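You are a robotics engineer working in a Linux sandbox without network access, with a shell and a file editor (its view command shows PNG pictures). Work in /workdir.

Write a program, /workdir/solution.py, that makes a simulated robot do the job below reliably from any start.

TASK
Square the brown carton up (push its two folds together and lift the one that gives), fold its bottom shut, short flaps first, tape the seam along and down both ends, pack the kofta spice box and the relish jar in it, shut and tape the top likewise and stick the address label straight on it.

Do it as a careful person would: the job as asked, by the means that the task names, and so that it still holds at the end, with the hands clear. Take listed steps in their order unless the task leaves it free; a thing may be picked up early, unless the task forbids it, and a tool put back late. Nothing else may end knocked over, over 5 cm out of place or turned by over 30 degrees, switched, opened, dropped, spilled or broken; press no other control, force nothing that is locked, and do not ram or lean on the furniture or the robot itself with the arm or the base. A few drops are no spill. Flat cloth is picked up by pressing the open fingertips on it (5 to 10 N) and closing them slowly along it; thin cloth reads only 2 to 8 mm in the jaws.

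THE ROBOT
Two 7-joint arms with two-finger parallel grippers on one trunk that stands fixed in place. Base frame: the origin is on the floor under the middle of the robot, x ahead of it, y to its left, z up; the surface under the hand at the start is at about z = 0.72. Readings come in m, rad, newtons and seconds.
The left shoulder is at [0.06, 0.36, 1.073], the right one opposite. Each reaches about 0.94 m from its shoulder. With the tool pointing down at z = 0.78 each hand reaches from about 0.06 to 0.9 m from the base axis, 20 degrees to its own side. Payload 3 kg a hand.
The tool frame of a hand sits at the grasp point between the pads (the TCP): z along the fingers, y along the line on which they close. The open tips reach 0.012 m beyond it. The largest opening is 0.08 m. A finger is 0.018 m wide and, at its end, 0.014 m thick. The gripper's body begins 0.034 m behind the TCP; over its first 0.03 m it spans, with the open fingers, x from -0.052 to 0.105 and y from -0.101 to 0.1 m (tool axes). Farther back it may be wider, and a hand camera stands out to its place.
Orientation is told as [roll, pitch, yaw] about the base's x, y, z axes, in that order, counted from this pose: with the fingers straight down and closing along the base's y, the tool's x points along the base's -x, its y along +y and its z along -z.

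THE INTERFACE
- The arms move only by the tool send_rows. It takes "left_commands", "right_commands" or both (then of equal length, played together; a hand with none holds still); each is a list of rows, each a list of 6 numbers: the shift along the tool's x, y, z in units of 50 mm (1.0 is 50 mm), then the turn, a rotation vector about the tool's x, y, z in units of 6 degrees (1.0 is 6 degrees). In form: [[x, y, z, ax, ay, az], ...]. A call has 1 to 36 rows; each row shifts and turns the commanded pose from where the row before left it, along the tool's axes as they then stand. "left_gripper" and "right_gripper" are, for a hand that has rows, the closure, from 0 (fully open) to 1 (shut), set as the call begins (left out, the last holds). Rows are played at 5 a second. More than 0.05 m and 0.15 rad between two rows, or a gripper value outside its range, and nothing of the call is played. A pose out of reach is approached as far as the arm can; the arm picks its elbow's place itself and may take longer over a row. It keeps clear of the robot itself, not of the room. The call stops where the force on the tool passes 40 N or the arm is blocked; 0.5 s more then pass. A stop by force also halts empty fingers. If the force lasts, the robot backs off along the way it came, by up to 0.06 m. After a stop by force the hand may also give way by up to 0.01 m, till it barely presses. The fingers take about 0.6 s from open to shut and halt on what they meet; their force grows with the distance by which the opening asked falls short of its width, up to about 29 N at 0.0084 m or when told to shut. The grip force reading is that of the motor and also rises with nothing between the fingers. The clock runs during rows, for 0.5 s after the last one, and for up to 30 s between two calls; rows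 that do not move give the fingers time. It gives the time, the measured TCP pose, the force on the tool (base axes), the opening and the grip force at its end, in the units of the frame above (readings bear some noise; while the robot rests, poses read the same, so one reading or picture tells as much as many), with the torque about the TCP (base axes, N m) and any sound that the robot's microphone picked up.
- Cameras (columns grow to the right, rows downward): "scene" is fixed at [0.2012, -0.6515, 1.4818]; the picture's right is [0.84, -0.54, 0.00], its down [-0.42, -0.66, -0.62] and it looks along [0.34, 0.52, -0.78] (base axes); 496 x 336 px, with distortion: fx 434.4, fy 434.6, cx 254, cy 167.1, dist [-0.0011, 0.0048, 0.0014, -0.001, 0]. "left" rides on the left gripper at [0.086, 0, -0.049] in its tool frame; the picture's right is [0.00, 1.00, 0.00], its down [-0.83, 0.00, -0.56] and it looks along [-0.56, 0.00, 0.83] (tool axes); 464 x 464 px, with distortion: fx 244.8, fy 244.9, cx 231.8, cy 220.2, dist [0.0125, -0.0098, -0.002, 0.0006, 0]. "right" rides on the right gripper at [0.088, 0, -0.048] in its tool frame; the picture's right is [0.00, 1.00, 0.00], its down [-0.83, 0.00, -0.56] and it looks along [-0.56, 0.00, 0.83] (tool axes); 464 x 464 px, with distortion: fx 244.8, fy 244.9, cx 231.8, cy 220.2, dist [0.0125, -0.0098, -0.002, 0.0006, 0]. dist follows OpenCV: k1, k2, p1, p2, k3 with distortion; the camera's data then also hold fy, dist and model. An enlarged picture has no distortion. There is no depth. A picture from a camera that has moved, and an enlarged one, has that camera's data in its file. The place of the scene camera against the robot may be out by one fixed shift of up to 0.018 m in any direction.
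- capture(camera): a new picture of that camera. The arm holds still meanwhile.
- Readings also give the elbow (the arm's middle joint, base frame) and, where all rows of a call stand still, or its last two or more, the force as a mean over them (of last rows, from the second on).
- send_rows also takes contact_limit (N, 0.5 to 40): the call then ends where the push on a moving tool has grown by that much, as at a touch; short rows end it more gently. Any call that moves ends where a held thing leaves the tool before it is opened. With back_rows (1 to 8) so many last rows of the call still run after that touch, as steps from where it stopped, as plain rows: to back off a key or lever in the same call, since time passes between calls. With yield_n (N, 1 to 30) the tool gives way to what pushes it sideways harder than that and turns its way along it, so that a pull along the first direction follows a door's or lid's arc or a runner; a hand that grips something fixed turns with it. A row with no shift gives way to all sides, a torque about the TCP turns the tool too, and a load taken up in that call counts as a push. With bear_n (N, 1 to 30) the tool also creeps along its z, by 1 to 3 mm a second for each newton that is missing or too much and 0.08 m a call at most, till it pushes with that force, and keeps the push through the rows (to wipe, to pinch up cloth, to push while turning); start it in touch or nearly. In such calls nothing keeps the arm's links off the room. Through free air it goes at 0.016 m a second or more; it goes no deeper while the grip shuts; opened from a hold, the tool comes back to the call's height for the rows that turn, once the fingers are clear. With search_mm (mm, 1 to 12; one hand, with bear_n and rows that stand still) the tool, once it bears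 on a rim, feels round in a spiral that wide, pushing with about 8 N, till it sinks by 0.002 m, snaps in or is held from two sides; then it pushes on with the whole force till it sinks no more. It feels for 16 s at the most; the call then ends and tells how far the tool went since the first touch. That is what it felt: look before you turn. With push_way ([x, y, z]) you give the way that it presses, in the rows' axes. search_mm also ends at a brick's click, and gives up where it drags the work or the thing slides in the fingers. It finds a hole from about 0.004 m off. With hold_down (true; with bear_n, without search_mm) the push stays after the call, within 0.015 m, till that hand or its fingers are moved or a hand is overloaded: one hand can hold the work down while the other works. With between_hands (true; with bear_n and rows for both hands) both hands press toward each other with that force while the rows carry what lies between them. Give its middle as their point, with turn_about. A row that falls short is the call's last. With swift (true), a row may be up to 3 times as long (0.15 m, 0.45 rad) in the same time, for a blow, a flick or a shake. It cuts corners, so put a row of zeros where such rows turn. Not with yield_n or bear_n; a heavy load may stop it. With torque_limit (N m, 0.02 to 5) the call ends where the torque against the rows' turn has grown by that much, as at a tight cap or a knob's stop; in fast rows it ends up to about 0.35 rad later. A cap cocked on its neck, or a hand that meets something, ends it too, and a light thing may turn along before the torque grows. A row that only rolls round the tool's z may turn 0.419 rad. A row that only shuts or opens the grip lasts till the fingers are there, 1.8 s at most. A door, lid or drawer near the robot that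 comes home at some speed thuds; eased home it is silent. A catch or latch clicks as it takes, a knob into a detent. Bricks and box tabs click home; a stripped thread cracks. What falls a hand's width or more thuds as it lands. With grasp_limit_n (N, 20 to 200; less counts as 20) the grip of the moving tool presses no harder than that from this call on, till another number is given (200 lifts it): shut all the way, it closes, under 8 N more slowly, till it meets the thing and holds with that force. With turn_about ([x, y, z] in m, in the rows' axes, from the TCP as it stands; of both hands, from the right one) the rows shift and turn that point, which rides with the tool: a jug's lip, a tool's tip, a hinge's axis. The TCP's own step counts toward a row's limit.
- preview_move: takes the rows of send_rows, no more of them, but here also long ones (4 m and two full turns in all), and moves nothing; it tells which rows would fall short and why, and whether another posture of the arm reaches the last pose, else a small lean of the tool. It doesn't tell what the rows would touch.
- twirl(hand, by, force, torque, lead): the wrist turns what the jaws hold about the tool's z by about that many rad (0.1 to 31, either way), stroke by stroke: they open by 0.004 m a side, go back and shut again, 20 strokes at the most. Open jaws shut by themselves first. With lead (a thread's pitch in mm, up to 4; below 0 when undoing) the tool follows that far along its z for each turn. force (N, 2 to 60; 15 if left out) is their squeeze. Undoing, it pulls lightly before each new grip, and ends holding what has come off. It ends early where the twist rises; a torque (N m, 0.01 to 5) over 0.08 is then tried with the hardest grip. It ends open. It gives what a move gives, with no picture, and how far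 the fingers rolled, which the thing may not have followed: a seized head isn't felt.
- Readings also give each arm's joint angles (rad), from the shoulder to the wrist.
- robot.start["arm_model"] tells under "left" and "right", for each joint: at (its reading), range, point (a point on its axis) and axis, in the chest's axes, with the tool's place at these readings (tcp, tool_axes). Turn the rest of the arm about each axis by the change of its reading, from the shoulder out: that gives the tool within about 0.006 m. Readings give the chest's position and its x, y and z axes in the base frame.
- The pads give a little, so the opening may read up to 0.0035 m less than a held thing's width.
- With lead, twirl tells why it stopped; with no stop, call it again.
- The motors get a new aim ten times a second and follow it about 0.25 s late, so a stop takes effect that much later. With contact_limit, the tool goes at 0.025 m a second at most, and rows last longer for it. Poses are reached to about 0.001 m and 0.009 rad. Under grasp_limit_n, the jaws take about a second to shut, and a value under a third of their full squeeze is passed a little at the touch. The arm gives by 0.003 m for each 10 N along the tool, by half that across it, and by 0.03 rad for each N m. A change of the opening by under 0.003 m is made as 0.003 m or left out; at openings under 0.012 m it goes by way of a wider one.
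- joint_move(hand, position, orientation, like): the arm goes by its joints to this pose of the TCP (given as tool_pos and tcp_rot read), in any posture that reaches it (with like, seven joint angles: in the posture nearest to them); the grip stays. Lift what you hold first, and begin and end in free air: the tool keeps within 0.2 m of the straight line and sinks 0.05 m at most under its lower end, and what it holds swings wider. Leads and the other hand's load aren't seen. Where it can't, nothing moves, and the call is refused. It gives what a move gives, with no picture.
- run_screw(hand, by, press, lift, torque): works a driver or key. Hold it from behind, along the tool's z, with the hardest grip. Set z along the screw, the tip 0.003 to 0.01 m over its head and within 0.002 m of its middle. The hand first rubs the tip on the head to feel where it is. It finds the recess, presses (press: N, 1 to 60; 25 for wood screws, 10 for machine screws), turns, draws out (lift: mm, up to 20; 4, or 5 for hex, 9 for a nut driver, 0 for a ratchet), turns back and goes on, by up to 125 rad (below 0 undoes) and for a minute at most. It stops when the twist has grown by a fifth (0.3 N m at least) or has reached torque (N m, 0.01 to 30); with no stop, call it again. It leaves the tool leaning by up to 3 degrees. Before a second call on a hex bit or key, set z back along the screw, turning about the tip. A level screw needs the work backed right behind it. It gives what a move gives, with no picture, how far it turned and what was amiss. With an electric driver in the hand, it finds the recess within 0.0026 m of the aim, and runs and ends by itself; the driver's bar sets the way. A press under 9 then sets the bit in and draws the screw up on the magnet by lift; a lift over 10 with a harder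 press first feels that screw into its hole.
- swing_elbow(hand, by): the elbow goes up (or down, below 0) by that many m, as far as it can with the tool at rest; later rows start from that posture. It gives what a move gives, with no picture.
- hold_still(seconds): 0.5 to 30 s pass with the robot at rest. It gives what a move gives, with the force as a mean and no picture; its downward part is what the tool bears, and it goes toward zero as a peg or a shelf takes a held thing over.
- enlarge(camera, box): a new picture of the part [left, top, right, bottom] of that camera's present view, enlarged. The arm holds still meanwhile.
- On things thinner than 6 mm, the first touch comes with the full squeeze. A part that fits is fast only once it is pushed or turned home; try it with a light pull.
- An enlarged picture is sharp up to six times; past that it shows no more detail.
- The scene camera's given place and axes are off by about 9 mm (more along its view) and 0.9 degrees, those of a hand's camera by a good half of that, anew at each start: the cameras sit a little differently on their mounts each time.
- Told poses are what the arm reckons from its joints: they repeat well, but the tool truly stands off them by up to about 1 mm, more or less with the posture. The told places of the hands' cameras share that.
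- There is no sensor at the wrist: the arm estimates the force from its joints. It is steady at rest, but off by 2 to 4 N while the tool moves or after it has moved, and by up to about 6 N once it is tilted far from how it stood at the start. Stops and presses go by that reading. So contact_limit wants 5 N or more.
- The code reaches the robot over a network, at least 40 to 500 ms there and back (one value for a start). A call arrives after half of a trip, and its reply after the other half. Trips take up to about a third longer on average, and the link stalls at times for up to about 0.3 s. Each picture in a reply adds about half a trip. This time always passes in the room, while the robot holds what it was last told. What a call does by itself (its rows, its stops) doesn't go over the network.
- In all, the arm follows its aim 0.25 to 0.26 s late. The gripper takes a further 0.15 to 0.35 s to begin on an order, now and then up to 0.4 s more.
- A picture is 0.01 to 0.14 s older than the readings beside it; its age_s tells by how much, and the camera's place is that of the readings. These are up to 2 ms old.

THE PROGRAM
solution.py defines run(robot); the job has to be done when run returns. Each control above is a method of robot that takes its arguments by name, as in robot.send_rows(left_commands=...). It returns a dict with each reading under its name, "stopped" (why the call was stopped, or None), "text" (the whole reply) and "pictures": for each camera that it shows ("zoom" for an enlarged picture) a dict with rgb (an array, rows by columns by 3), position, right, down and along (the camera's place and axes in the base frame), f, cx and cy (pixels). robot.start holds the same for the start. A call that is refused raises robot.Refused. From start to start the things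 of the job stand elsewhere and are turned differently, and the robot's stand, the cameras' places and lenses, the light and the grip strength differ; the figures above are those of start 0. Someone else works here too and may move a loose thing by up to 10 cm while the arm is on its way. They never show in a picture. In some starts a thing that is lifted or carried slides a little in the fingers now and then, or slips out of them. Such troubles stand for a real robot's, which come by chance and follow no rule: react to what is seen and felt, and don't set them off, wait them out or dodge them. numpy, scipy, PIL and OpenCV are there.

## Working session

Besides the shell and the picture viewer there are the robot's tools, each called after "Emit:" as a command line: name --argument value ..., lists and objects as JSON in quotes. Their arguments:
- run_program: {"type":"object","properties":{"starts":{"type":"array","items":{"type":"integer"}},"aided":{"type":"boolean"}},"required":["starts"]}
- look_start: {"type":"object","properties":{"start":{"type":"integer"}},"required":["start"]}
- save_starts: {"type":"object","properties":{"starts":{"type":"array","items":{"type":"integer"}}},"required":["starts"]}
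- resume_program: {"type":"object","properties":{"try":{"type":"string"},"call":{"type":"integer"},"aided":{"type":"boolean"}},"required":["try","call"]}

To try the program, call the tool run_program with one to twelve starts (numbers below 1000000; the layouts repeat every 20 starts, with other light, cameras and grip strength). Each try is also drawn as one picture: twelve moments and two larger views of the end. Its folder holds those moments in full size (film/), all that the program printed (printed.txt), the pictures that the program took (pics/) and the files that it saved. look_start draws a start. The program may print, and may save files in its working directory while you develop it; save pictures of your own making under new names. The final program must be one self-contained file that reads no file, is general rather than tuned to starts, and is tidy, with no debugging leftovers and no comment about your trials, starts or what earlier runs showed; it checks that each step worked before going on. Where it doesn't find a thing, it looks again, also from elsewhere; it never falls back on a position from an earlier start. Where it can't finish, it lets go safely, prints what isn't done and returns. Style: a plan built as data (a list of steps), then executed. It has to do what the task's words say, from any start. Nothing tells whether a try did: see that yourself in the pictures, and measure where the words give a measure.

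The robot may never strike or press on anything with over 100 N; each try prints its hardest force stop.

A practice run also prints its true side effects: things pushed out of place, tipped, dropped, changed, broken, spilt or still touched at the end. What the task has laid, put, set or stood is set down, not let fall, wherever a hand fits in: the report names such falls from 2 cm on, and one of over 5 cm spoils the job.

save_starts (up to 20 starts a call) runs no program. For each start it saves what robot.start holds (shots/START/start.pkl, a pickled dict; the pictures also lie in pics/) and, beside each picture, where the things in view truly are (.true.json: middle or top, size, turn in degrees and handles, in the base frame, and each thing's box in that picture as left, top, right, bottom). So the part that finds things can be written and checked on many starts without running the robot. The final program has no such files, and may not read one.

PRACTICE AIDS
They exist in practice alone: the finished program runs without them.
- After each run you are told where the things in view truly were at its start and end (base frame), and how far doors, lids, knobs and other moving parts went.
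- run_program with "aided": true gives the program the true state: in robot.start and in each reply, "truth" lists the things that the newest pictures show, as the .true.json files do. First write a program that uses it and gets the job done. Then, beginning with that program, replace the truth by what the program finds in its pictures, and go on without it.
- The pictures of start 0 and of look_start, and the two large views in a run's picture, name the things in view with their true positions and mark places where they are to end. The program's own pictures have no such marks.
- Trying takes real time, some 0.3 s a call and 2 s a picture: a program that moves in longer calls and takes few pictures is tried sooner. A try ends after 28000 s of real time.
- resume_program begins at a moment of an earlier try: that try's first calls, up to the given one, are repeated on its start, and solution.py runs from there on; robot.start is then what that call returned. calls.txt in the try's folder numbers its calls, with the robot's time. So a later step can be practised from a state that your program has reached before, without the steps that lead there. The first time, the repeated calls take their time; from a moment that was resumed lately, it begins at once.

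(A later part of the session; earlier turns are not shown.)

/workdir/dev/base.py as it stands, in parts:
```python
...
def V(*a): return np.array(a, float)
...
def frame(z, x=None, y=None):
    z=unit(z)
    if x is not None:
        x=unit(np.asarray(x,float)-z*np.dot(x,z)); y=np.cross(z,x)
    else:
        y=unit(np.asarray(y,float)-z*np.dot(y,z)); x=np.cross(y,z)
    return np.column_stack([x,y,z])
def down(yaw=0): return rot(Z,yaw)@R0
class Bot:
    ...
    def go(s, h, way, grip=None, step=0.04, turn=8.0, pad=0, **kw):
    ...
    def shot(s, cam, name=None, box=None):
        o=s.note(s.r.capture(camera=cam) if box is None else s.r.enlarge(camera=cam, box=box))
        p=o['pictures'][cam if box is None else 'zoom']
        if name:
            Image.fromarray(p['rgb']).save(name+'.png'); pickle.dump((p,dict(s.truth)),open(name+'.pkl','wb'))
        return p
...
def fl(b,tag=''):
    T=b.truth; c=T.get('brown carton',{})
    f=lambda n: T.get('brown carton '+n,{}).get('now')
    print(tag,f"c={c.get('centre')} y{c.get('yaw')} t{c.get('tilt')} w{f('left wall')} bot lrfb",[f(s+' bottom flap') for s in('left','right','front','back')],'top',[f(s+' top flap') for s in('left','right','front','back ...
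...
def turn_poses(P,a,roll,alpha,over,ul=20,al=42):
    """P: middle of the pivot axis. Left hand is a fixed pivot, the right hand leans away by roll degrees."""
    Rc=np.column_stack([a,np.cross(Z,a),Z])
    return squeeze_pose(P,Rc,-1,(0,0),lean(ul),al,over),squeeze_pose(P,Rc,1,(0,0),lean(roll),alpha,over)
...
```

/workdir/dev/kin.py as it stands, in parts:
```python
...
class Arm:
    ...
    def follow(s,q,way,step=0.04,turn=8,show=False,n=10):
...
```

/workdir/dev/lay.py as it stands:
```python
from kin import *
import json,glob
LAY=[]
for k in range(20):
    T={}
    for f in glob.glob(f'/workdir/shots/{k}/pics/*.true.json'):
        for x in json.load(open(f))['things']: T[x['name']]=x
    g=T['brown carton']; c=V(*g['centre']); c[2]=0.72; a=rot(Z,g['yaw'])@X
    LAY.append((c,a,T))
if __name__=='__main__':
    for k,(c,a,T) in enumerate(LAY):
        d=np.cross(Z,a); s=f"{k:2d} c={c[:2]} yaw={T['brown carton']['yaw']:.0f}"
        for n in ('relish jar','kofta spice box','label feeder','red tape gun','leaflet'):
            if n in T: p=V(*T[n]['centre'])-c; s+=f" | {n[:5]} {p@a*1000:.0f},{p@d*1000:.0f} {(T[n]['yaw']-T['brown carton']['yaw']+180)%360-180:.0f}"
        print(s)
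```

Emit:
run_program --starts '[21,41]' --aided true

```text
start 21: the program ran to its end; ended at 54 s after 25 calls; force stops 0; side effects: kit carton right is still touched; kit carton left is still touched; picture: runs/026_start21/film.png
truly, at the start (base frame, m): brown carton middle [0.55, -0.175, 0.722], turned -90.0 degrees; kofta spice box middle [0.508, 0.16, 0.74], turned 68.0 degrees; brown carton inside top [0.505, -0.175, 0.798], turned -90.0 degrees; relish jar middle [0.414, 0.169, 0.752], turned 52.0 degrees; address label middle [0.645, 0.08, 0.795], turned -90.0 degrees; brown carton back bottom flap middle [0.461, -0.325, 0.731], turned to 0.0 degrees (shut 90.0, open 0.0); brown carton back wall middle [0.55, -0.325, 0.731], turned to 178.0 degrees (shut 90.0, open 0.0); label feeder middle [0.671, 0.08, 0.757], turned -90.0 degrees; brown carton front bottom flap middle [0.461, -0.175, 0.722], turned to 0.0 degrees (shut 90.0, open 0.0); brown carton left bottom flap middle [0.465, -0.14, 0.728], turned to 0.0 degrees (shut 90.0, open 0.0); brown carton left wall middle [0.55, -0.14, 0.728], turned to 2.0 degrees (shut 90.0, open 0.0); brown carton back top flap middle [0.639, -0.325, 0.731], turned to 0.0 degrees (shut 90.0, open 0.0); brown carton front top flap middle [0.639, -0.175, 0.722], turned to 0.0 degrees (shut 90.0, open 0.0); brown carton left top flap middle [0.635, -0.14, 0.728], turned to 0.0 degrees (shut 90.0, open 0.0); red tape gun middle [0.514, -0.606, 0.749], turned 10.0 degrees
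truly, at the end (base frame, m): brown carton middle [0.561, -0.248, 0.74], turned -90.0 degrees; brown carton right wall middle [0.56, -0.368, 0.835], turned to 72.1 degrees (shut 90.0, open 0.0); brown carton left wall middle [0.562, -0.148, 0.798], turned to 72.1 degrees (shut 90.0, open 0.0); brown carton right top flap middle [0.645, -0.369, 0.834], turned to -0.0 degrees (shut 90.0, open 0.0); brown carton right bottom flap middle [0.475, -0.367, 0.834], turned to -0.0 degrees (shut 90.0, open 0.0); brown carton left top flap middle [0.647, -0.148, 0.798], turned to 0.0 degrees (shut 90.0, open 0.0); brown carton left bottom flap middle [0.477, -0.147, 0.798], turned to 0.0 degrees (shut 90.0, open 0.0); brown carton back wall middle [0.561, -0.268, 0.892], turned to 107.9 degrees (shut 90.0, open 0.0); brown carton back top flap middle [0.65, -0.269, 0.892], turned to 0.0 degrees (shut 90.0, open 0.0); brown carton back bottom flap middle [0.472, -0.267, 0.892], turned to 0.0 degrees (shut 90.0, open 0.0); brown carton front top flap middle [0.65, -0.248, 0.74], turned to 0.3 degrees (shut 90.0, open 0.0); brown carton front bottom flap middle [0.472, -0.247, 0.74], turned to 0.2 degrees (shut 90.0, open 0.0); red tape gun middle [0.514, -0.606, 0.749], turned 10.0 degrees; leaflet middle [0.899, -0.25, 0.853], turned -90.0 degrees
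truly, parts that move: brown carton back bottom flap turns from 90 (shut) to 0 (open) degrees: 0 at the start, 0 to 0 on the way, 0 at the end; brown carton back wall turns from 90 (shut) to 0 (open) degrees: 178 at the start, 45 to 178 on the way, 107.9 at the end; brown carton front bottom flap turns from 90 (shut) to 0 (open) degrees: 0 at the start, 0 to 0.2 on the way, 0.2 at the end; brown carton left bottom flap turns from 90 (shut) to 0 (open) degrees: 0 at the start, 0 to 0 on the way, 0 at the end; brown carton left wall turns from 90 (shut) to 0 (open) degrees: 2 at the start, 2 to 135 on the way, 72.1 at the end; brown carton back top flap turns from 90 (shut) to 0 (open) degrees: 0 at the start, 0 to 0 on the way, 0 at the end; brown carton front top flap turns from 90 (shut) to 0 (open) degrees: 0 at the start, 0 to 0.3 on the way, 0.3 at the end; brown carton left top flap turns from 90 (shut) to 0 (open) degrees: 0 at the start, 0 to 0 on the way, 0 at the end
0 t0 w19.9
arc 30 L[ 0.55   -0.054   0.7344] F[-0.8  8.  -2.3] R[ 0.5503 -0.4232  0.8094] F[-1.  -7.5 -1.6] c=[0.55, -0.174, 0.722] y-90.0 t0 w29.9
arc 45 L[ 0.5513 -0.083   0.7353] F[ 0.4  4.7 -3.2] R[ 0.5502 -0.4296  0.8404] F[-2.1 -4.1 -0.5] c=[0.55, -0.204, 0.723] y-90.0 t1 w45.1
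arc 60 L[ 0.5511 -0.0994  0.7374] F[-1.2  4.4  0.3] R[ 0.5505 -0.4192  0.8629] F[-1.5 -6.5 -1.1] c=[0.55, -0.222, 0.722] y-90.0 t0 w58.3
arc 75 L[ 0.5527 -0.0956  0.7402] F[-0.9 13.8  6.8] R[ 0.5504 -0.4023  0.8774] F[  0.  -11.4   0.7] c=[0.552, -0.225, 0.724] y-90.0 t1 w66.0
arc 90 L[ 0.5545 -0.0947  0.7434] F[-0.9 21.6 12.1] R[ 0.5509 -0.3813  0.8834] F[  0.  -14.7   4.1] c=[0.553, -0.24, 0.722] y-90.0 t0 w81.1
left away L[ 0.5501 -0.0018  0.9381] F[ 0.2  0.8 -0.6] R[ 0.5512 -0.3769  0.8841] F[-1.7 -2.8  5.9] c=[0.551, -0.24, 0.722] y-89.0 t0 w83.2
arc 105 L[ 0.55   -0.0017  0.9382] F[-0.6  0.8 -0.6] R[ 0.5511 -0.3378  0.884 ] F[-4.9 -1.2 18.4] c=[0.551, -0.24, 0.722] y-89.0 t0 w98.3
arc 120 L[ 0.5503 -0.0017  0.9379] F[-0.5  0.7 -0.6] R[ 0.5507 -0.3016  0.8634] F[-0.2  3.2  7.1] c=[0.551, -0.264, 0.722] y-90.0 t0 w122.9
arc 137 L[ 0.5501 -0.0018  0.9381] F[-0.4  0.  -0.9] R[ 0.552  -0.2692  0.8435] F[-2.8 -6.4 19.3] c=[0.552, -0.256, 0.722] y-90.0 t0 w135.0
arc 120 L[ 0.5503 -0.0019  0.9379] F[-0.3  0.  -1. ] R[ 0.5503 -0.3025  0.8652] F[-1.3 -0.1 -0.7] c=[0.55, -0.261, 0.722] y-90.0 t0 w121.5
arc 105 L[ 0.5503 -0.0019  0.9379] F[-0.4  0.  -1. ] R[ 0.5497 -0.3386  0.8804] F[-0.3  1.8  1.3] c=[0.55, -0.261, 0.722] y-90.0 t0 w106.4
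arc 90 L[ 0.5504 -0.0019  0.9379] F[-0.4  0.  -1. ] R[ 0.5498 -0.3773  0.8856] F[-0.7  1.2 -1.2] c=[0.55, -0.261, 0.722] y-90.0 t0 w91.5
squared c=[0.55, -0.261, 0.722] y-90.0 t0 w83.9 bot lrfb [0.0, -0.0, 0.1, 0.0] top [0.0, -0.0, 0.2, 0.0] FL [-0.2  0.3 -1.2] FR [-1.2  0.5 -2.9]
above L[ 0.5511 -0.1031  0.9647] F[-1.8  0.9 -2.9] R[ 0.5505 -0.4187  0.9637] F[-1.2  1.2 -0.8] c=[0.55, -0.261, 0.722] y-90.0 t0 w83.8
beside L[ 0.5507 -0.1175  0.8249] F[-2.4  2.4 -1.5] R[ 0.5499 -0.4031  0.824 ] F[-2.1  1.4  1.6] c=[0.55, -0.261, 0.722] y-90.0 t0 w83.8
squeezed L[ 0.5513 -0.1361  0.8247] F[-1.1  4.2  0.5] R[ 0.5502 -0.3843  0.824 ] F[-2.  -2.2 -1.4] c=[0.549, -0.25, 0.74] y-90.0 t10 w72.2
fwd L[ 0.5655 -0.1358  0.8249] F[-2.1  5.9 -1.3] R[ 0.5654 -0.3848  0.824 ] F[-4.3 -3.   0.4] c=[0.56, -0.25, 0.739] y-90.0 t9 w72.9
up L[ 0.565  -0.1361  0.8395] F[-2.3  3.3 -2.2] R[ 0.5651 -0.3845  0.8397] F[-2.1 -0.4 -1.7] c=[0.561, -0.248, 0.74] y-90.0 t10 w72.1

start 41: the program ran to its end; ended at 52 s after 25 calls; force stops 0; side effects: none; picture: runs/026_start41/film.png
truly, at the start (base frame, m): brown carton middle [0.55, -0.175, 0.722], turned -90.0 degrees; kofta spice box middle [0.508, 0.16, 0.74], turned 68.0 degrees; brown carton inside top [0.505, -0.175, 0.798], turned -90.0 degrees; relish jar middle [0.414, 0.169, 0.752], turned 52.0 degrees; address label middle [0.645, 0.08, 0.795], turned -90.0 degrees; brown carton front bottom flap middle [0.461, -0.175, 0.722], turned to 0.0 degrees (shut 90.0, open 0.0); brown carton left bottom flap middle [0.465, -0.14, 0.728], turned to 0.0 degrees (shut 90.0, open 0.0); brown carton left wall middle [0.55, -0.14, 0.728], turned to 2.0 degrees (shut 90.0, open 0.0); brown carton back bottom flap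 middle [0.461, -0.325, 0.731], turned to 0.0 degrees (shut 90.0, open 0.0); brown carton back wall middle [0.55, -0.325, 0.731], turned to 178.0 degrees (shut 90.0, open 0.0); brown carton left top flap middle [0.635, -0.14, 0.728], turned to 0.0 degrees (shut 90.0, open 0.0); brown carton front top flap middle [0.639, -0.175, 0.722], turned to 0.0 degrees (shut 90.0, open 0.0); brown carton right wall middle [0.55, -0.36, 0.724], turned to 2.0 degrees (shut 90.0, open 0.0); brown carton back top flap middle [0.639, -0.325, 0.731], turned to 0.0 degrees (shut 90.0, open 0.0); label feeder middle [0.671, 0.08, 0.757], turned -90.0 degrees; leaflet middle [0.899, -0.25, 0.853], turned -90.0 degrees
truly, at the end (base frame, m): brown carton middle [0.548, -0.141, 0.722], turned -89.0 degrees; kofta spice box middle [0.508, 0.16, 0.74], turned 68.0 degrees; brown carton inside top [0.504, -0.141, 0.798], turned -89.0 degrees; relish jar middle [0.414, 0.169, 0.752], turned 52.0 degrees; address label middle [0.645, 0.08, 0.795], turned -90.0 degrees; brown carton back wall middle [0.549, -0.275, 0.791], turned to 154.1 degrees (shut 90.0, open 0.0); brown carton back top flap middle [0.638, -0.275, 0.791], turned to 0.0 degrees (shut 90.0, open 0.0); brown carton right wall middle [0.55, -0.319, 0.755], turned to 25.9 degrees (shut 90.0, open 0.0); brown carton left wall middle [0.548, -0.097, 0.758], turned to 25.9 degrees (shut 90.0, open 0.0); brown carton back bottom flap middle [0.461, -0.276, 0.791], turned to 0.0 degrees (shut 90.0, open 0.0); brown carton left top flap middle [0.633, -0.096, 0.758], turned to 0.0 degrees (shut 90.0, open 0.0); brown carton right bottom flap middle [0.465, -0.32, 0.755], turned to -0.0 degrees (shut 90.0, open 0.0); brown carton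 left bottom flap middle [0.463, -0.098, 0.758], turned to 0.0 degrees (shut 90.0, open 0.0); brown carton front top flap middle [0.637, -0.14, 0.722], turned to 0.1 degrees (shut 90.0, open 0.0); label feeder middle [0.671, 0.08, 0.757], turned -90.0 degrees; brown carton front bottom flap middle [0.459, -0.141, 0.722], turned to 0.1 degrees (shut 90.0, open 0.0)
truly, parts that move: brown carton front bottom flap turns from 90 (shut) to 0 (open) degrees: 0 at the start, 0 to 0.1 on the way, 0.1 at the end; brown carton left bottom flap turns from 90 (shut) to 0 (open) degrees: 0 at the start, 0 to 0 on the way, 0 at the end; brown carton left wall turns from 90 (shut) to 0 (open) degrees: 2 at the start, 2 to 81 on the way, 25.9 at the end; brown carton back bottom flap turns from 90 (shut) to 0 (open) degrees: 0 at the start, 0 to 0 on the way, 0 at the end; brown carton back wall turns from 90 (shut) to 0 (open) degrees: 178 at the start, 99 to 178 on the way, 154.1 at the end; brown carton left top flap turns from 90 (shut) to 0 (open) degrees: 0 at the start, 0 to 0 on the way, 0 at the end; brown carton front top flap turns from 90 (shut) to 0 (open) degrees: 0 at the start, 0 to 0.1 on the way, 0.1 at the end; brown carton right wall turns from 90 (shut) to 0 (open) degrees: 2 at the start, 2 to 81 on the way, 25.9 at the end
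, 0.722] y-90.0 t0 w19.9
arc 30 L[ 0.5507 -0.0536  0.7334] F[ 1.9  6.2 -0.9] R[ 0.5512 -0.4238  0.8098] F[-1.  -3.3 -0.1] c=[0.55, -0.174, 0.722] y-90.0 t0 w29.9
arc 45 L[ 0.5509 -0.0826  0.735 ] F[ 0.5  7.7 -0.1] R[ 0.5507 -0.4301  0.8404] F[ 0.3 -2.5  0.3] c=[0.55, -0.203, 0.723] y-90.0 t1 w45.3
arc 60 L[ 0.5516 -0.0989  0.7364] F[0.  7.3 1.4] R[ 0.5503 -0.4199  0.8633] F[-0.9 -3.2 -1. ] c=[0.55, -0.221, 0.722] y-90.0 t0 w58.3
arc 75 L[ 0.5534 -0.0953  0.7402] F[-2.4 14.7  9.8] R[ 0.5507 -0.4028  0.8778] F[-0.5 -9.3 -1.6] c=[0.552, -0.225, 0.724] y-90.0 t1 w65.8
arc 90 L[ 0.5551 -0.0942  0.7434] F[-1.3 19.7 11.3] R[ 0.5511 -0.3824  0.8833] F[ -0.3 -11.6   2.1] c=[0.553, -0.239, 0.722] y-90.0 t0 w81.0
left away L[ 0.5504 -0.0015  0.9371] F[ 0.4 -0.3 -1.4] R[ 0.5506 -0.3763  0.881 ] F[ 0.5  2.6 -1.8] c=[0.549, -0.161, 0.722] y-90.0 t0 w27.5
arc 105 L[ 0.5506 -0.0013  0.9374] F[ 1.  -0.5 -1.6] R[ 0.5507 -0.3386  0.8761] F[ 0.9  3.  -1.9] c=[0.549, -0.161, 0.722] y-90.0 t0 w27.5
arc 120 L[ 0.5506 -0.0013  0.9374] F[ 1.1 -0.6 -1.2] R[ 0.5504 -0.3026  0.8611] F[ 0.7  1.9 -1.6] c=[0.549, -0.161, 0.722] y-90.0 t0 w27.5
arc 137 L[ 0.5506 -0.0013  0.9374] F[-0.2 -0.8 -0.2] R[ 0.5505 -0.2681  0.8349] F[ 0.1  2.1 -1.7] c=[0.549, -0.161, 0.722] y-90.0 t0 w27.5
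arc 120 L[ 0.5506 -0.0015  0.9374] F[-0.5  0.7  0.6] R[ 0.5507 -0.3023  0.8647] F[ 0.6  2.4 -0.3] c=[0.549, -0.161, 0.722] y-90.0 t0 w27.5
arc 105 L[ 0.5506 -0.0014  0.9374] F[ 0.2  0.3 -0.2] R[ 0.5503 -0.3384  0.8797] F[ 1.5  3.1 -1.8] c=[0.549, -0.161, 0.722] y-90.0 t0 w27.5
arc 90 L[ 0.5506 -0.0015  0.9374] F[0.3 0.7 0.1] R[ 0.5507 -0.3772  0.8854] F[ 1.   1.2 -1.2] c=[0.549, -0.161, 0.722] y-90.0 t0 w27.5
squared c=[0.549, -0.161, 0.722] y-90.0 t0 w27.5 bot lrfb [0.0, -0.0, 0.1, 0.0] top [0.0, -0.0, 0.1, 0.0] FL [1.  0.6 0.5] FR [ 0.8  0.2 -1. ]
above L[ 0.5502 -0.0027  0.9645] F[ 1.6  0.9 -2.3] R[ 0.5496 -0.3187  0.9634] F[-3.   2.  -2.9] c=[0.549, -0.161, 0.722] y-90.0 t0 w27.5
beside L[ 0.5498 -0.0177  0.8241] F[0.9 0.8 2. ] R[ 0.5494 -0.3029  0.8236] F[-1.4  1.7 -1. ] c=[0.549, -0.16, 0.722] y-90.0 t0 w26.9
squeezed L[ 0.5497 -0.0365  0.8246] F[1.3 1.5 0.9] R[ 0.5495 -0.2843  0.8239] F[-0.5  0.9 -2.4] c=[0.548, -0.141, 0.722] y-90.0 t0 w25.9
fwd L[ 0.5644 -0.0365  0.8243] F[0.5 0.  1.2] R[ 0.5639 -0.2847  0.824 ] F[-2.4  0.8 -2.4] c=[0.548, -0.141, 0.722] y-89.0 t0 w25.9
up L[ 0.5649 -0.0366  0.8396] F[-0.1  0.  -1.3] R[ 0.5642 -0.2843  0.8395] F[-2.6  0.4 -2.9] c=[0.548, -0.141, 0.722] y-89.0 t0 w25.9
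```

```bash
cd /workdir/dev; cat > e15.py <<'E'
def run(robot):
    b=Bot(robot); b.shot('right'); b.shot('scene')
    b.go('left',(V(0.45,0.2,1.05),down()))
    def c(tag): fl(b,tag)
    R=down(90); p=V(0.554,-0.33,0.877+0.012)
    b.go('right',[(p+Z*0.04,R),(p+Z*0.004,R)],grip=0.5,pad=1); c('over roof')
    b.go('right',(p-Z*0.001,R),step=0.002,pad=1); c('press')
    b.go('right',(p-Z*0.001+X*0.015,R),step=0.003,pad=0); c('fwd')
    b.go('right',(p-Z*0.001,R),step=0.003,pad=0); c('back')
    b.go('right',(p+Z*0.06,R)); c('off')
    # pinch the right short bottom flap from above/near side
    t=b.truth['brown carton right bottom flap']; f=V(*t['centre'])
    R=frame(V(1,0,-1),x=V(1,0,1)); R=frame(V(1,0,-1),x=V(-1,0,-1))
    p=V(f[0]-0.038+0.008,f[1],0.805)
    b.go('right',[(V(0.42,f[1],0.95),down(0)),(p-R[:,2]*0.07,R)],grip=0.55,pad=1); print(b.last['right_joint angles'])
    b.shot('right','r0')
E
cat base.py e15.py > ../solution.py
```

```text
(no output)
```

Emit:
resume_program --try "runs/017_start1" --call 23 --aided true

```text
start 1: the program ran to its end; ended at 63 s after 10 calls; force stops 0; side effects: none; picture: runs/027_start1/film.png
truly, at the start (base frame, m): brown carton middle [0.55, -0.175, 0.722], turned -90.0 degrees; kofta spice box middle [0.508, 0.16, 0.74], turned 68.0 degrees; brown carton inside top [0.505, -0.175, 0.798], turned -90.0 degrees; relish jar middle [0.414, 0.169, 0.752], turned 52.0 degrees; address label middle [0.645, 0.08, 0.795], turned -90.0 degrees; brown carton back wall middle [0.55, -0.325, 0.731], turned to 178.0 degrees (shut 90.0, open 0.0); brown carton left wall middle [0.55, -0.14, 0.728], turned to 2.0 degrees (shut 90.0, open 0.0); brown carton back top flap middle [0.639, -0.325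, 0.731], turned to 0.0 degrees (shut 90.0, open 0.0); brown carton front top flap middle [0.639, -0.175, 0.722], turned to 0.0 degrees (shut 90.0, open 0.0); brown carton left top flap middle [0.635, -0.14, 0.728], turned to 0.0 degrees (shut 90.0, open 0.0); brown carton back bottom flap middle [0.461, -0.325, 0.731], turned to 0.0 degrees (shut 90.0, open 0.0); brown carton front bottom flap middle [0.461, -0.175, 0.722], turned to 0.0 degrees (shut 90.0, open 0.0); label feeder middle [0.671, 0.08, 0.757], turned -90.0 degrees; brown carton left bottom flap middle [0.465, -0.14, 0.728], turned to 0.0 degrees (shut 90.0, open 0.0); brown carton right bottom flap middle [0.465, -0.36, 0.724], turned to -0.0 degrees (shut 90.0, open 0.0); leaflet middle [0.899, -0.25, 0.853], turned -90.0 degrees
truly, at the end (base frame, m): brown carton middle [0.558, -0.315, 0.722], turned -90.0 degrees; kofta spice box middle [0.508, 0.16, 0.74], turned 68.0 degrees; brown carton inside top [0.513, -0.315, 0.798], turned -90.0 degrees; relish jar middle [0.414, 0.169, 0.752], turned 52.0 degrees; address label middle [0.645, 0.08, 0.795], turned -90.0 degrees; brown carton right bottom flap middle [0.472, -0.43, 0.798], turned to -0.0 degrees (shut 90.0, open 0.0); brown carton back bottom flap middle [0.469, -0.322, 0.875], turned to 0.0 degrees (shut 90.0, open 0.0); brown carton right wall middle [0.557, -0.431, 0.799], turned to 87.1 degrees (shut 90.0, open 0.0); brown carton front bottom flap middle [0.469, -0.315, 0.722], turned to 0.2 degrees (shut 90.0, open 0.0); brown carton back wall middle [0.558, -0.323, 0.875], turned to 92.9 degrees (shut 90.0, open 0.0); brown carton left bottom flap middle [0.473, -0.207, 0.799], turned to 0.0 degrees (shut 90.0, open 0.0); red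 tape gun middle [0.514, -0.606, 0.749], turned 10.0 degrees; brown carton right top flap middle [0.642, -0.431, 0.798], turned to -0.0 degrees (shut 90.0, open 0.0); brown carton back top flap middle [0.646, -0.323, 0.875], turned to 0.0 degrees (shut 90.0, open 0.0); brown carton left wall middle [0.558, -0.207, 0.799], turned to 87.1 degrees (shut 90.0, open 0.0); brown carton front top flap middle [0.646, -0.316, 0.722], turned to 0.2 degrees (shut 90.0, open 0.0)
truly, parts that move: brown carton back wall turns from 90 (shut) to 0 (open) degrees: 178 at the start, 92 to 178 on the way, 92.9 at the end; brown carton left wall turns from 90 (shut) to 0 (open) degrees: 2 at the start, 2 to 88 on the way, 87.1 at the end; brown carton back top flap turns from 90 (shut) to 0 (open) degrees: 0 at the start, 0 to 0 on the way, 0 at the end; brown carton front top flap turns from 90 (shut) to 0 (open) degrees: 0 at the start, 0 to 0.2 on the way, 0.2 at the end; brown carton left top flap turns from 90 (shut) to 0 (open) degrees: 0 at the start, 0 to 0 on the way, 0 at the end; brown carton back bottom flap turns from 90 (shut) to 0 (open) degrees: 0 at the start, 0 to 0 on the way, 0 at the end; brown carton front bottom flap turns from 90 (shut) to 0 (open) degrees: 0 at the start, 0 to 0.2 on the way, 0.2 at the end; brown carton left bottom flap turns from 90 (shut) to 0 (open) degrees: 0 at the start, 0 to 0 on the way, 0 at the end
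over roof c=[0.554, -0.316, 0.722] y-90.0 t0 w88.0 bot lrfb [0.0, -0.0, 0.1, 0.0] top [0.0, -0.0, 0.2, 0.0] FL [ 0.6 -0.1 -1.7] FR [-0.9 -1.5  0.5]
press c=[0.554, -0.316, 0.722] y-90.0 t0 w88.0 bot lrfb [0.0, -0.0, 0.1, 0.0] top [0.0, -0.0, 0.2, 0.0] FL [ 0.7 -0.1 -1.5] FR [-1.3 -1.1  5.1]
fwd c=[0.561, -0.316, 0.722] y-90.0 t0 w87.4 bot lrfb [0.0, -0.0, 0.1, 0.0] top [0.0, -0.0, 0.2, 0.0] FL [ 0.6  0.4 -0.8] FR [-5.1 -1.1  5.1]
back c=[0.558, -0.315, 0.722] y-90.0 t0 w87.2 bot lrfb [0.0, -0.0, 0.2, 0.0] top [0.0, -0.0, 0.2, 0.0] FL [ 0.7  0.4 -0.9] FR [ 3.5 -0.8  6.4]
off c=[0.558, -0.315, 0.722] y-90.0 t0 w87.1 bot lrfb [0.0, -0.0, 0.2, 0.0] top [0.0, -0.0, 0.2, 0.0] FL [-0.2  0.2 -1.3] FR [ 0.  -0.3 -1.6]
[-1.333, -0.346, 1.299, 2.957, 2.648, 0.6, -2.52]
```

```bash
cd /workdir/dev; cat > e15.py <<'E'
def run(robot):
    b=Bot(robot); b.shot('right'); b.shot('scene')
    def c(tag): fl(b,tag)
    a=-Y; P=V(0.554,-0.316,0.84)
    rp=lambda P,o: turn_poses(P,a,0,45,o)[1]
    b.go('right',[rp(P+Z*0.1,-0.03),rp(P,-0.012)],grip=0.6,pad=1)
    R=down(-90); p=V(0.554,-0.25,0.877+0.012)
    b.go('left',[(p+Z*0.06,R),(p+Z*0.004,R)],grip=0.5,pad=1); c('over roof')
    b.go('left',(p-Z*0.004,R),step=0.002,pad=1); c('press')
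    b.go('right',rp(P,0.006),step=0.003,pad=1); c('push')
    b.go('right',rp(P+X*0.012,0.006),step=0.003); c('fwd')
    b.go('right',rp(P-X*0.012,0.006),step=0.003); c('back')
    b.go('right',rp(P+Z*0.012,0.006),step=0.003); c('up')
    b.go('right',rp(P-Z*0.008,0.006),step=0.003); c('down')
E
cat base.py e15.py > ../solution.py
```

```text
(no output)
```

Emit:
resume_program --try "runs/017_start1" --call 23 --aided true

```text
start 1: the program ran to its end; ended at 63 s after 10 calls; force stops 0; side effects: kit carton right is still touched; kit carton back is still touched; picture: runs/028_start1/film.png
truly, at the start (base frame, m): brown carton middle [0.55, -0.175, 0.722], turned -90.0 degrees; kofta spice box middle [0.508, 0.16, 0.74], turned 68.0 degrees; brown carton inside top [0.505, -0.175, 0.798], turned -90.0 degrees; relish jar middle [0.414, 0.169, 0.752], turned 52.0 degrees; address label middle [0.645, 0.08, 0.795], turned -90.0 degrees; brown carton back wall middle [0.55, -0.325, 0.731], turned to 178.0 degrees (shut 90.0, open 0.0); brown carton left wall middle [0.55, -0.14, 0.728], turned to 2.0 degrees (shut 90.0, open 0.0); brown carton back top flap middle [0.639, -0.325, 0.731], turned to 0.0 degrees (shut 90.0, open 0.0); brown carton front top flap middle [0.639, -0.175, 0.722], turned to 0.0 degrees (shut 90.0, open 0.0); brown carton left top flap middle [0.635, -0.14, 0.728], turned to 0.0 degrees (shut 90.0, open 0.0); brown carton back bottom flap middle [0.461, -0.325, 0.731], turned to 0.0 degrees (shut 90.0, open 0.0); brown carton front bottom flap middle [0.461, -0.175, 0.722], turned to 0.0 degrees (shut 90.0, open 0.0); label feeder middle [0.671, 0.08, 0.757], turned -90.0 degrees; brown carton left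 bottom flap middle [0.465, -0.14, 0.728], turned to 0.0 degrees (shut 90.0, open 0.0); brown carton right bottom flap middle [0.465, -0.36, 0.724], turned to -0.0 degrees (shut 90.0, open 0.0); leaflet middle [0.899, -0.25, 0.853], turned -90.0 degrees
truly, at the end (base frame, m): brown carton middle [0.555, -0.315, 0.722], turned -90.0 degrees; address label middle [0.645, 0.08, 0.795], turned -90.0 degrees; brown carton right wall middle [0.555, -0.426, 0.799], turned to 90.6 degrees (shut 90.0, open 0.0); brown carton back wall middle [0.555, -0.313, 0.875], turned to 89.4 degrees (shut 90.0, open 0.0); brown carton right bottom flap middle [0.47, -0.426, 0.798], turned to -0.0 degrees (shut 90.0, open 0.0); brown carton right top flap middle [0.64, -0.426, 0.799], turned to -0.0 degrees (shut 90.0, open 0.0); brown carton left wall middle [0.555, -0.202, 0.799], turned to 90.6 degrees (shut 90.0, open 0.0); brown carton back top flap middle [0.644, -0.313, 0.875], turned to 0.0 degrees (shut 90.0, open 0.0); brown carton back bottom flap middle [0.466, -0.313, 0.875], turned to 0.0 degrees (shut 90.0, open 0.0); brown carton left top flap middle [0.64, -0.202, 0.799], turned to 0.0 degrees (shut 90.0, open 0.0); brown carton left bottom flap middle [0.47, -0.202, 0.799], turned to 0.0 degrees (shut 90.0, open 0.0); red tape gun middle [0.514, -0.606, 0.749], turned 10.0 degrees; brown carton front bottom flap middle [0.466, -0.315, 0.722], turned to 0.1 degrees (shut 90.0, open 0.0); brown carton front top flap middle [0.644, -0.315, 0.722], turned to 0.2 degrees (shut 90.0, open 0.0); leaflet middle [0.899, -0.25, 0.853], turned -90.0 degrees; label feeder middle [0.671, 0.08, 0.757], turned -90.0 degrees
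truly, parts that move: brown carton back wall turns from 90 (shut) to 0 (open) degrees: 178 at the start, 89.3 to 178 on the way, 89.4 at the end; brown carton left wall turns from 90 (shut) to 0 (open) degrees: 2 at the start, 2 to 90.7 on the way, 90.6 at the end; brown carton back top flap turns from 90 (shut) to 0 (open) degrees: 0 at the start, 0 to 0 on the way, 0 at the end; brown carton front top flap turns from 90 (shut) to 0 (open) degrees: 0 at the start, 0 to 0.2 on the way, 0.2 at the end; brown carton left top flap turns from 90 (shut) to 0 (open) degrees: 0 at the start, 0 to 0 on the way, 0 at the end; brown carton back bottom flap turns from 90 (shut) to 0 (open) degrees: 0 at the start, 0 to 0 on the way, 0 at the end; brown carton front bottom flap turns from 90 (shut) to 0 (open) degrees: 0 at the start, 0 to 0.1 on the way, 0.1 at the end; brown carton left bottom flap turns from 90 (shut) to 0 (open) degrees: 0 at the start, 0 to 0 on the way, 0 at the end
over roof c=[0.554, -0.316, 0.722] y-90.0 t0 w88.0 bot lrfb [0.0, -0.0, 0.1, 0.0] top [0.0, -0.0, 0.2, 0.0] FL [ 0.7  0.1 -1.1] FR [-0.5 -0.1  3.6]
press c=[0.554, -0.316, 0.722] y-90.0 t0 w87.8 bot lrfb [0.0, -0.0, 0.1, 0.0] top [0.0, -0.0, 0.2, 0.0] FL [-1.2 -0.1  6.1] FR [-0.4 -0.1  3.7]
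push c=[0.555, -0.315, 0.722] y-90.0 t0 w90.1 bot lrfb [0.0, -0.0, 0.1, 0.0] top [0.0, -0.0, 0.2, 0.0] FL [0.  6.4 8.9] FR [  0.2 -10.5   2.2]
fwd c=[0.555, -0.315, 0.722] y-90.0 t0 w90.4 bot lrfb [0.0, -0.0, 0.1, 0.0] top [0.0, -0.0, 0.2, 0.0] FL [0.  5.9 9.2] FR [-1.5 -7.9  2.3]
back c=[0.555, -0.315, 0.722] y-90.0 t0 w90.7 bot lrfb [0.0, -0.0, 0.1, 0.0] top [0.0, -0.0, 0.2, 0.0] FL [0.6 6.  8.6] FR [ 1.1 -7.8  2.4]
up c=[0.555, -0.315, 0.722] y-90.0 t0 w90.7 bot lrfb [0.0, -0.0, 0.1, 0.0] top [0.0, -0.0, 0.2, 0.0] FL [0.4 5.7 8.8] FR [-1.6 -6.7  1.7]
down c=[0.555, -0.315, 0.722] y-90.0 t0 w90.6 bot lrfb [0.0, -0.0, 0.1, 0.0] top [0.0, -0.0, 0.2, 0.0] FL [0.3 5.4 9. ] FR [ 0.2 -8.1  3.5]
```

```bash
cd /workdir/dev
cat > k2.py <<'E'
from lay import *
L,Rr=Arm('left'),Arm('right')
def hook(c,a,pitch,side):
    d=np.cross(Z,a); p=np.radians(pitch)
    return c-d*0.115+Z*0.16, frame(d*np.cos(p)-Z*np.sin(p),x=side*a)
for nm,arm,side in (('L camleft',L,-1),('L camright',L,1),('R camright',Rr,1),('R camleft',Rr,-1)):
  for pitch in (40,55):
    out=[]
    for k,(c,a,T) in enumerate(LAY):
        M=c+a*0.08; d=np.cross(Z,a)
        p,R=hook(M,a,pitch,side); R90=hook(M,a,90,side)[1]
        q,w,e=arm.follow(arm.q0,[(p+Z*0.12,R90),(p-d*0.03,R),(p,R)],n=8)
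        mg=np.minimum(q-arm.lo,arm.hi-q)
        out.append(f"{mg.min():.2f}j{mg.argmin()+1}"+('!' if e>0.003 else ' '))
    print(nm,pitch,''.join(out))
E
python k2.py
```

```text
L camleft 40 0.93j5 1.04j2 1.00j4 0.74j5 0.23j2!0.69j4 1.09j2 0.95j2 0.91j4 0.98j2 0.84j2 0.64j4 0.92j2 1.07j2 0.78j2!1.06j2 1.02j2 1.15j2 0.80j2!1.01j2 
L camleft 55 0.87j6 1.05j2 1.01j4 0.77j6 0.36j4!0.71j4 1.10j2 0.97j2 0.92j4 0.99j2 0.85j2 0.66j4 0.93j2 1.12j2 0.79j2!1.07j2 1.05j2 1.17j2 0.81j2!1.02j2 
L camright 40 0.13j7 0.00j2!0.11j7 0.12j7 0.00j2!0.13j7 0.00j2!0.00j2!0.13j7 0.00j2!0.00j2!0.03j7 0.00j2!0.00j2!0.00j2!0.00j2!0.00j2!0.00j2!0.00j2!0.00j7 
L camright 55 0.09j7 0.00j7!0.09j7 0.09j7 0.00j2!0.11j7 0.03j7 0.00j2!0.10j7 0.00j7!0.00j2!0.10j7 0.00j2!0.00j2!0.00j2!0.00j7 0.00j2!0.00j2!0.00j7!0.06j7 
R camright 40 0.24j4 0.00j4!0.02j4 0.36j4 0.00j4!0.38j4 0.39j4 0.00j5!0.06j4 0.00j4!0.00j6!0.01j4 0.00j4!0.00j6!0.00j6!0.00j6!0.00j6!0.00j4!0.23j5 0.00j4!
R camright 55 0.23j4 0.02j4!0.01j4 0.35j4 0.00j4!0.37j4 0.47j4 0.01j4!0.07j4 0.04j4!0.06j6 0.01j4 0.00j4!0.00j6!0.03j6 0.10j4 0.09j6 0.00j4!0.55j6 0.03j4 
R camleft 40 0.00j7!0.00j4!0.07j7 0.00j7!0.06j4 0.00j7!0.00j6!0.01j4!0.01j7!0.00j6!0.00j6!0.00j7!0.00j4!0.00j6!0.00j6!0.00j6!0.00j6!0.00j4!0.00j6!0.00j6!
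R camleft 55 0.08j7 0.00j6!0.06j4 0.05j7!0.21j4 0.06j7!0.06j7 0.01j4!0.12j7 0.00j6!0.00j6 0.00j7!0.00j4!0.00j6!0.06j6 0.01j7 0.10j7 0.00j6!0.06j7 0.02j4 
```

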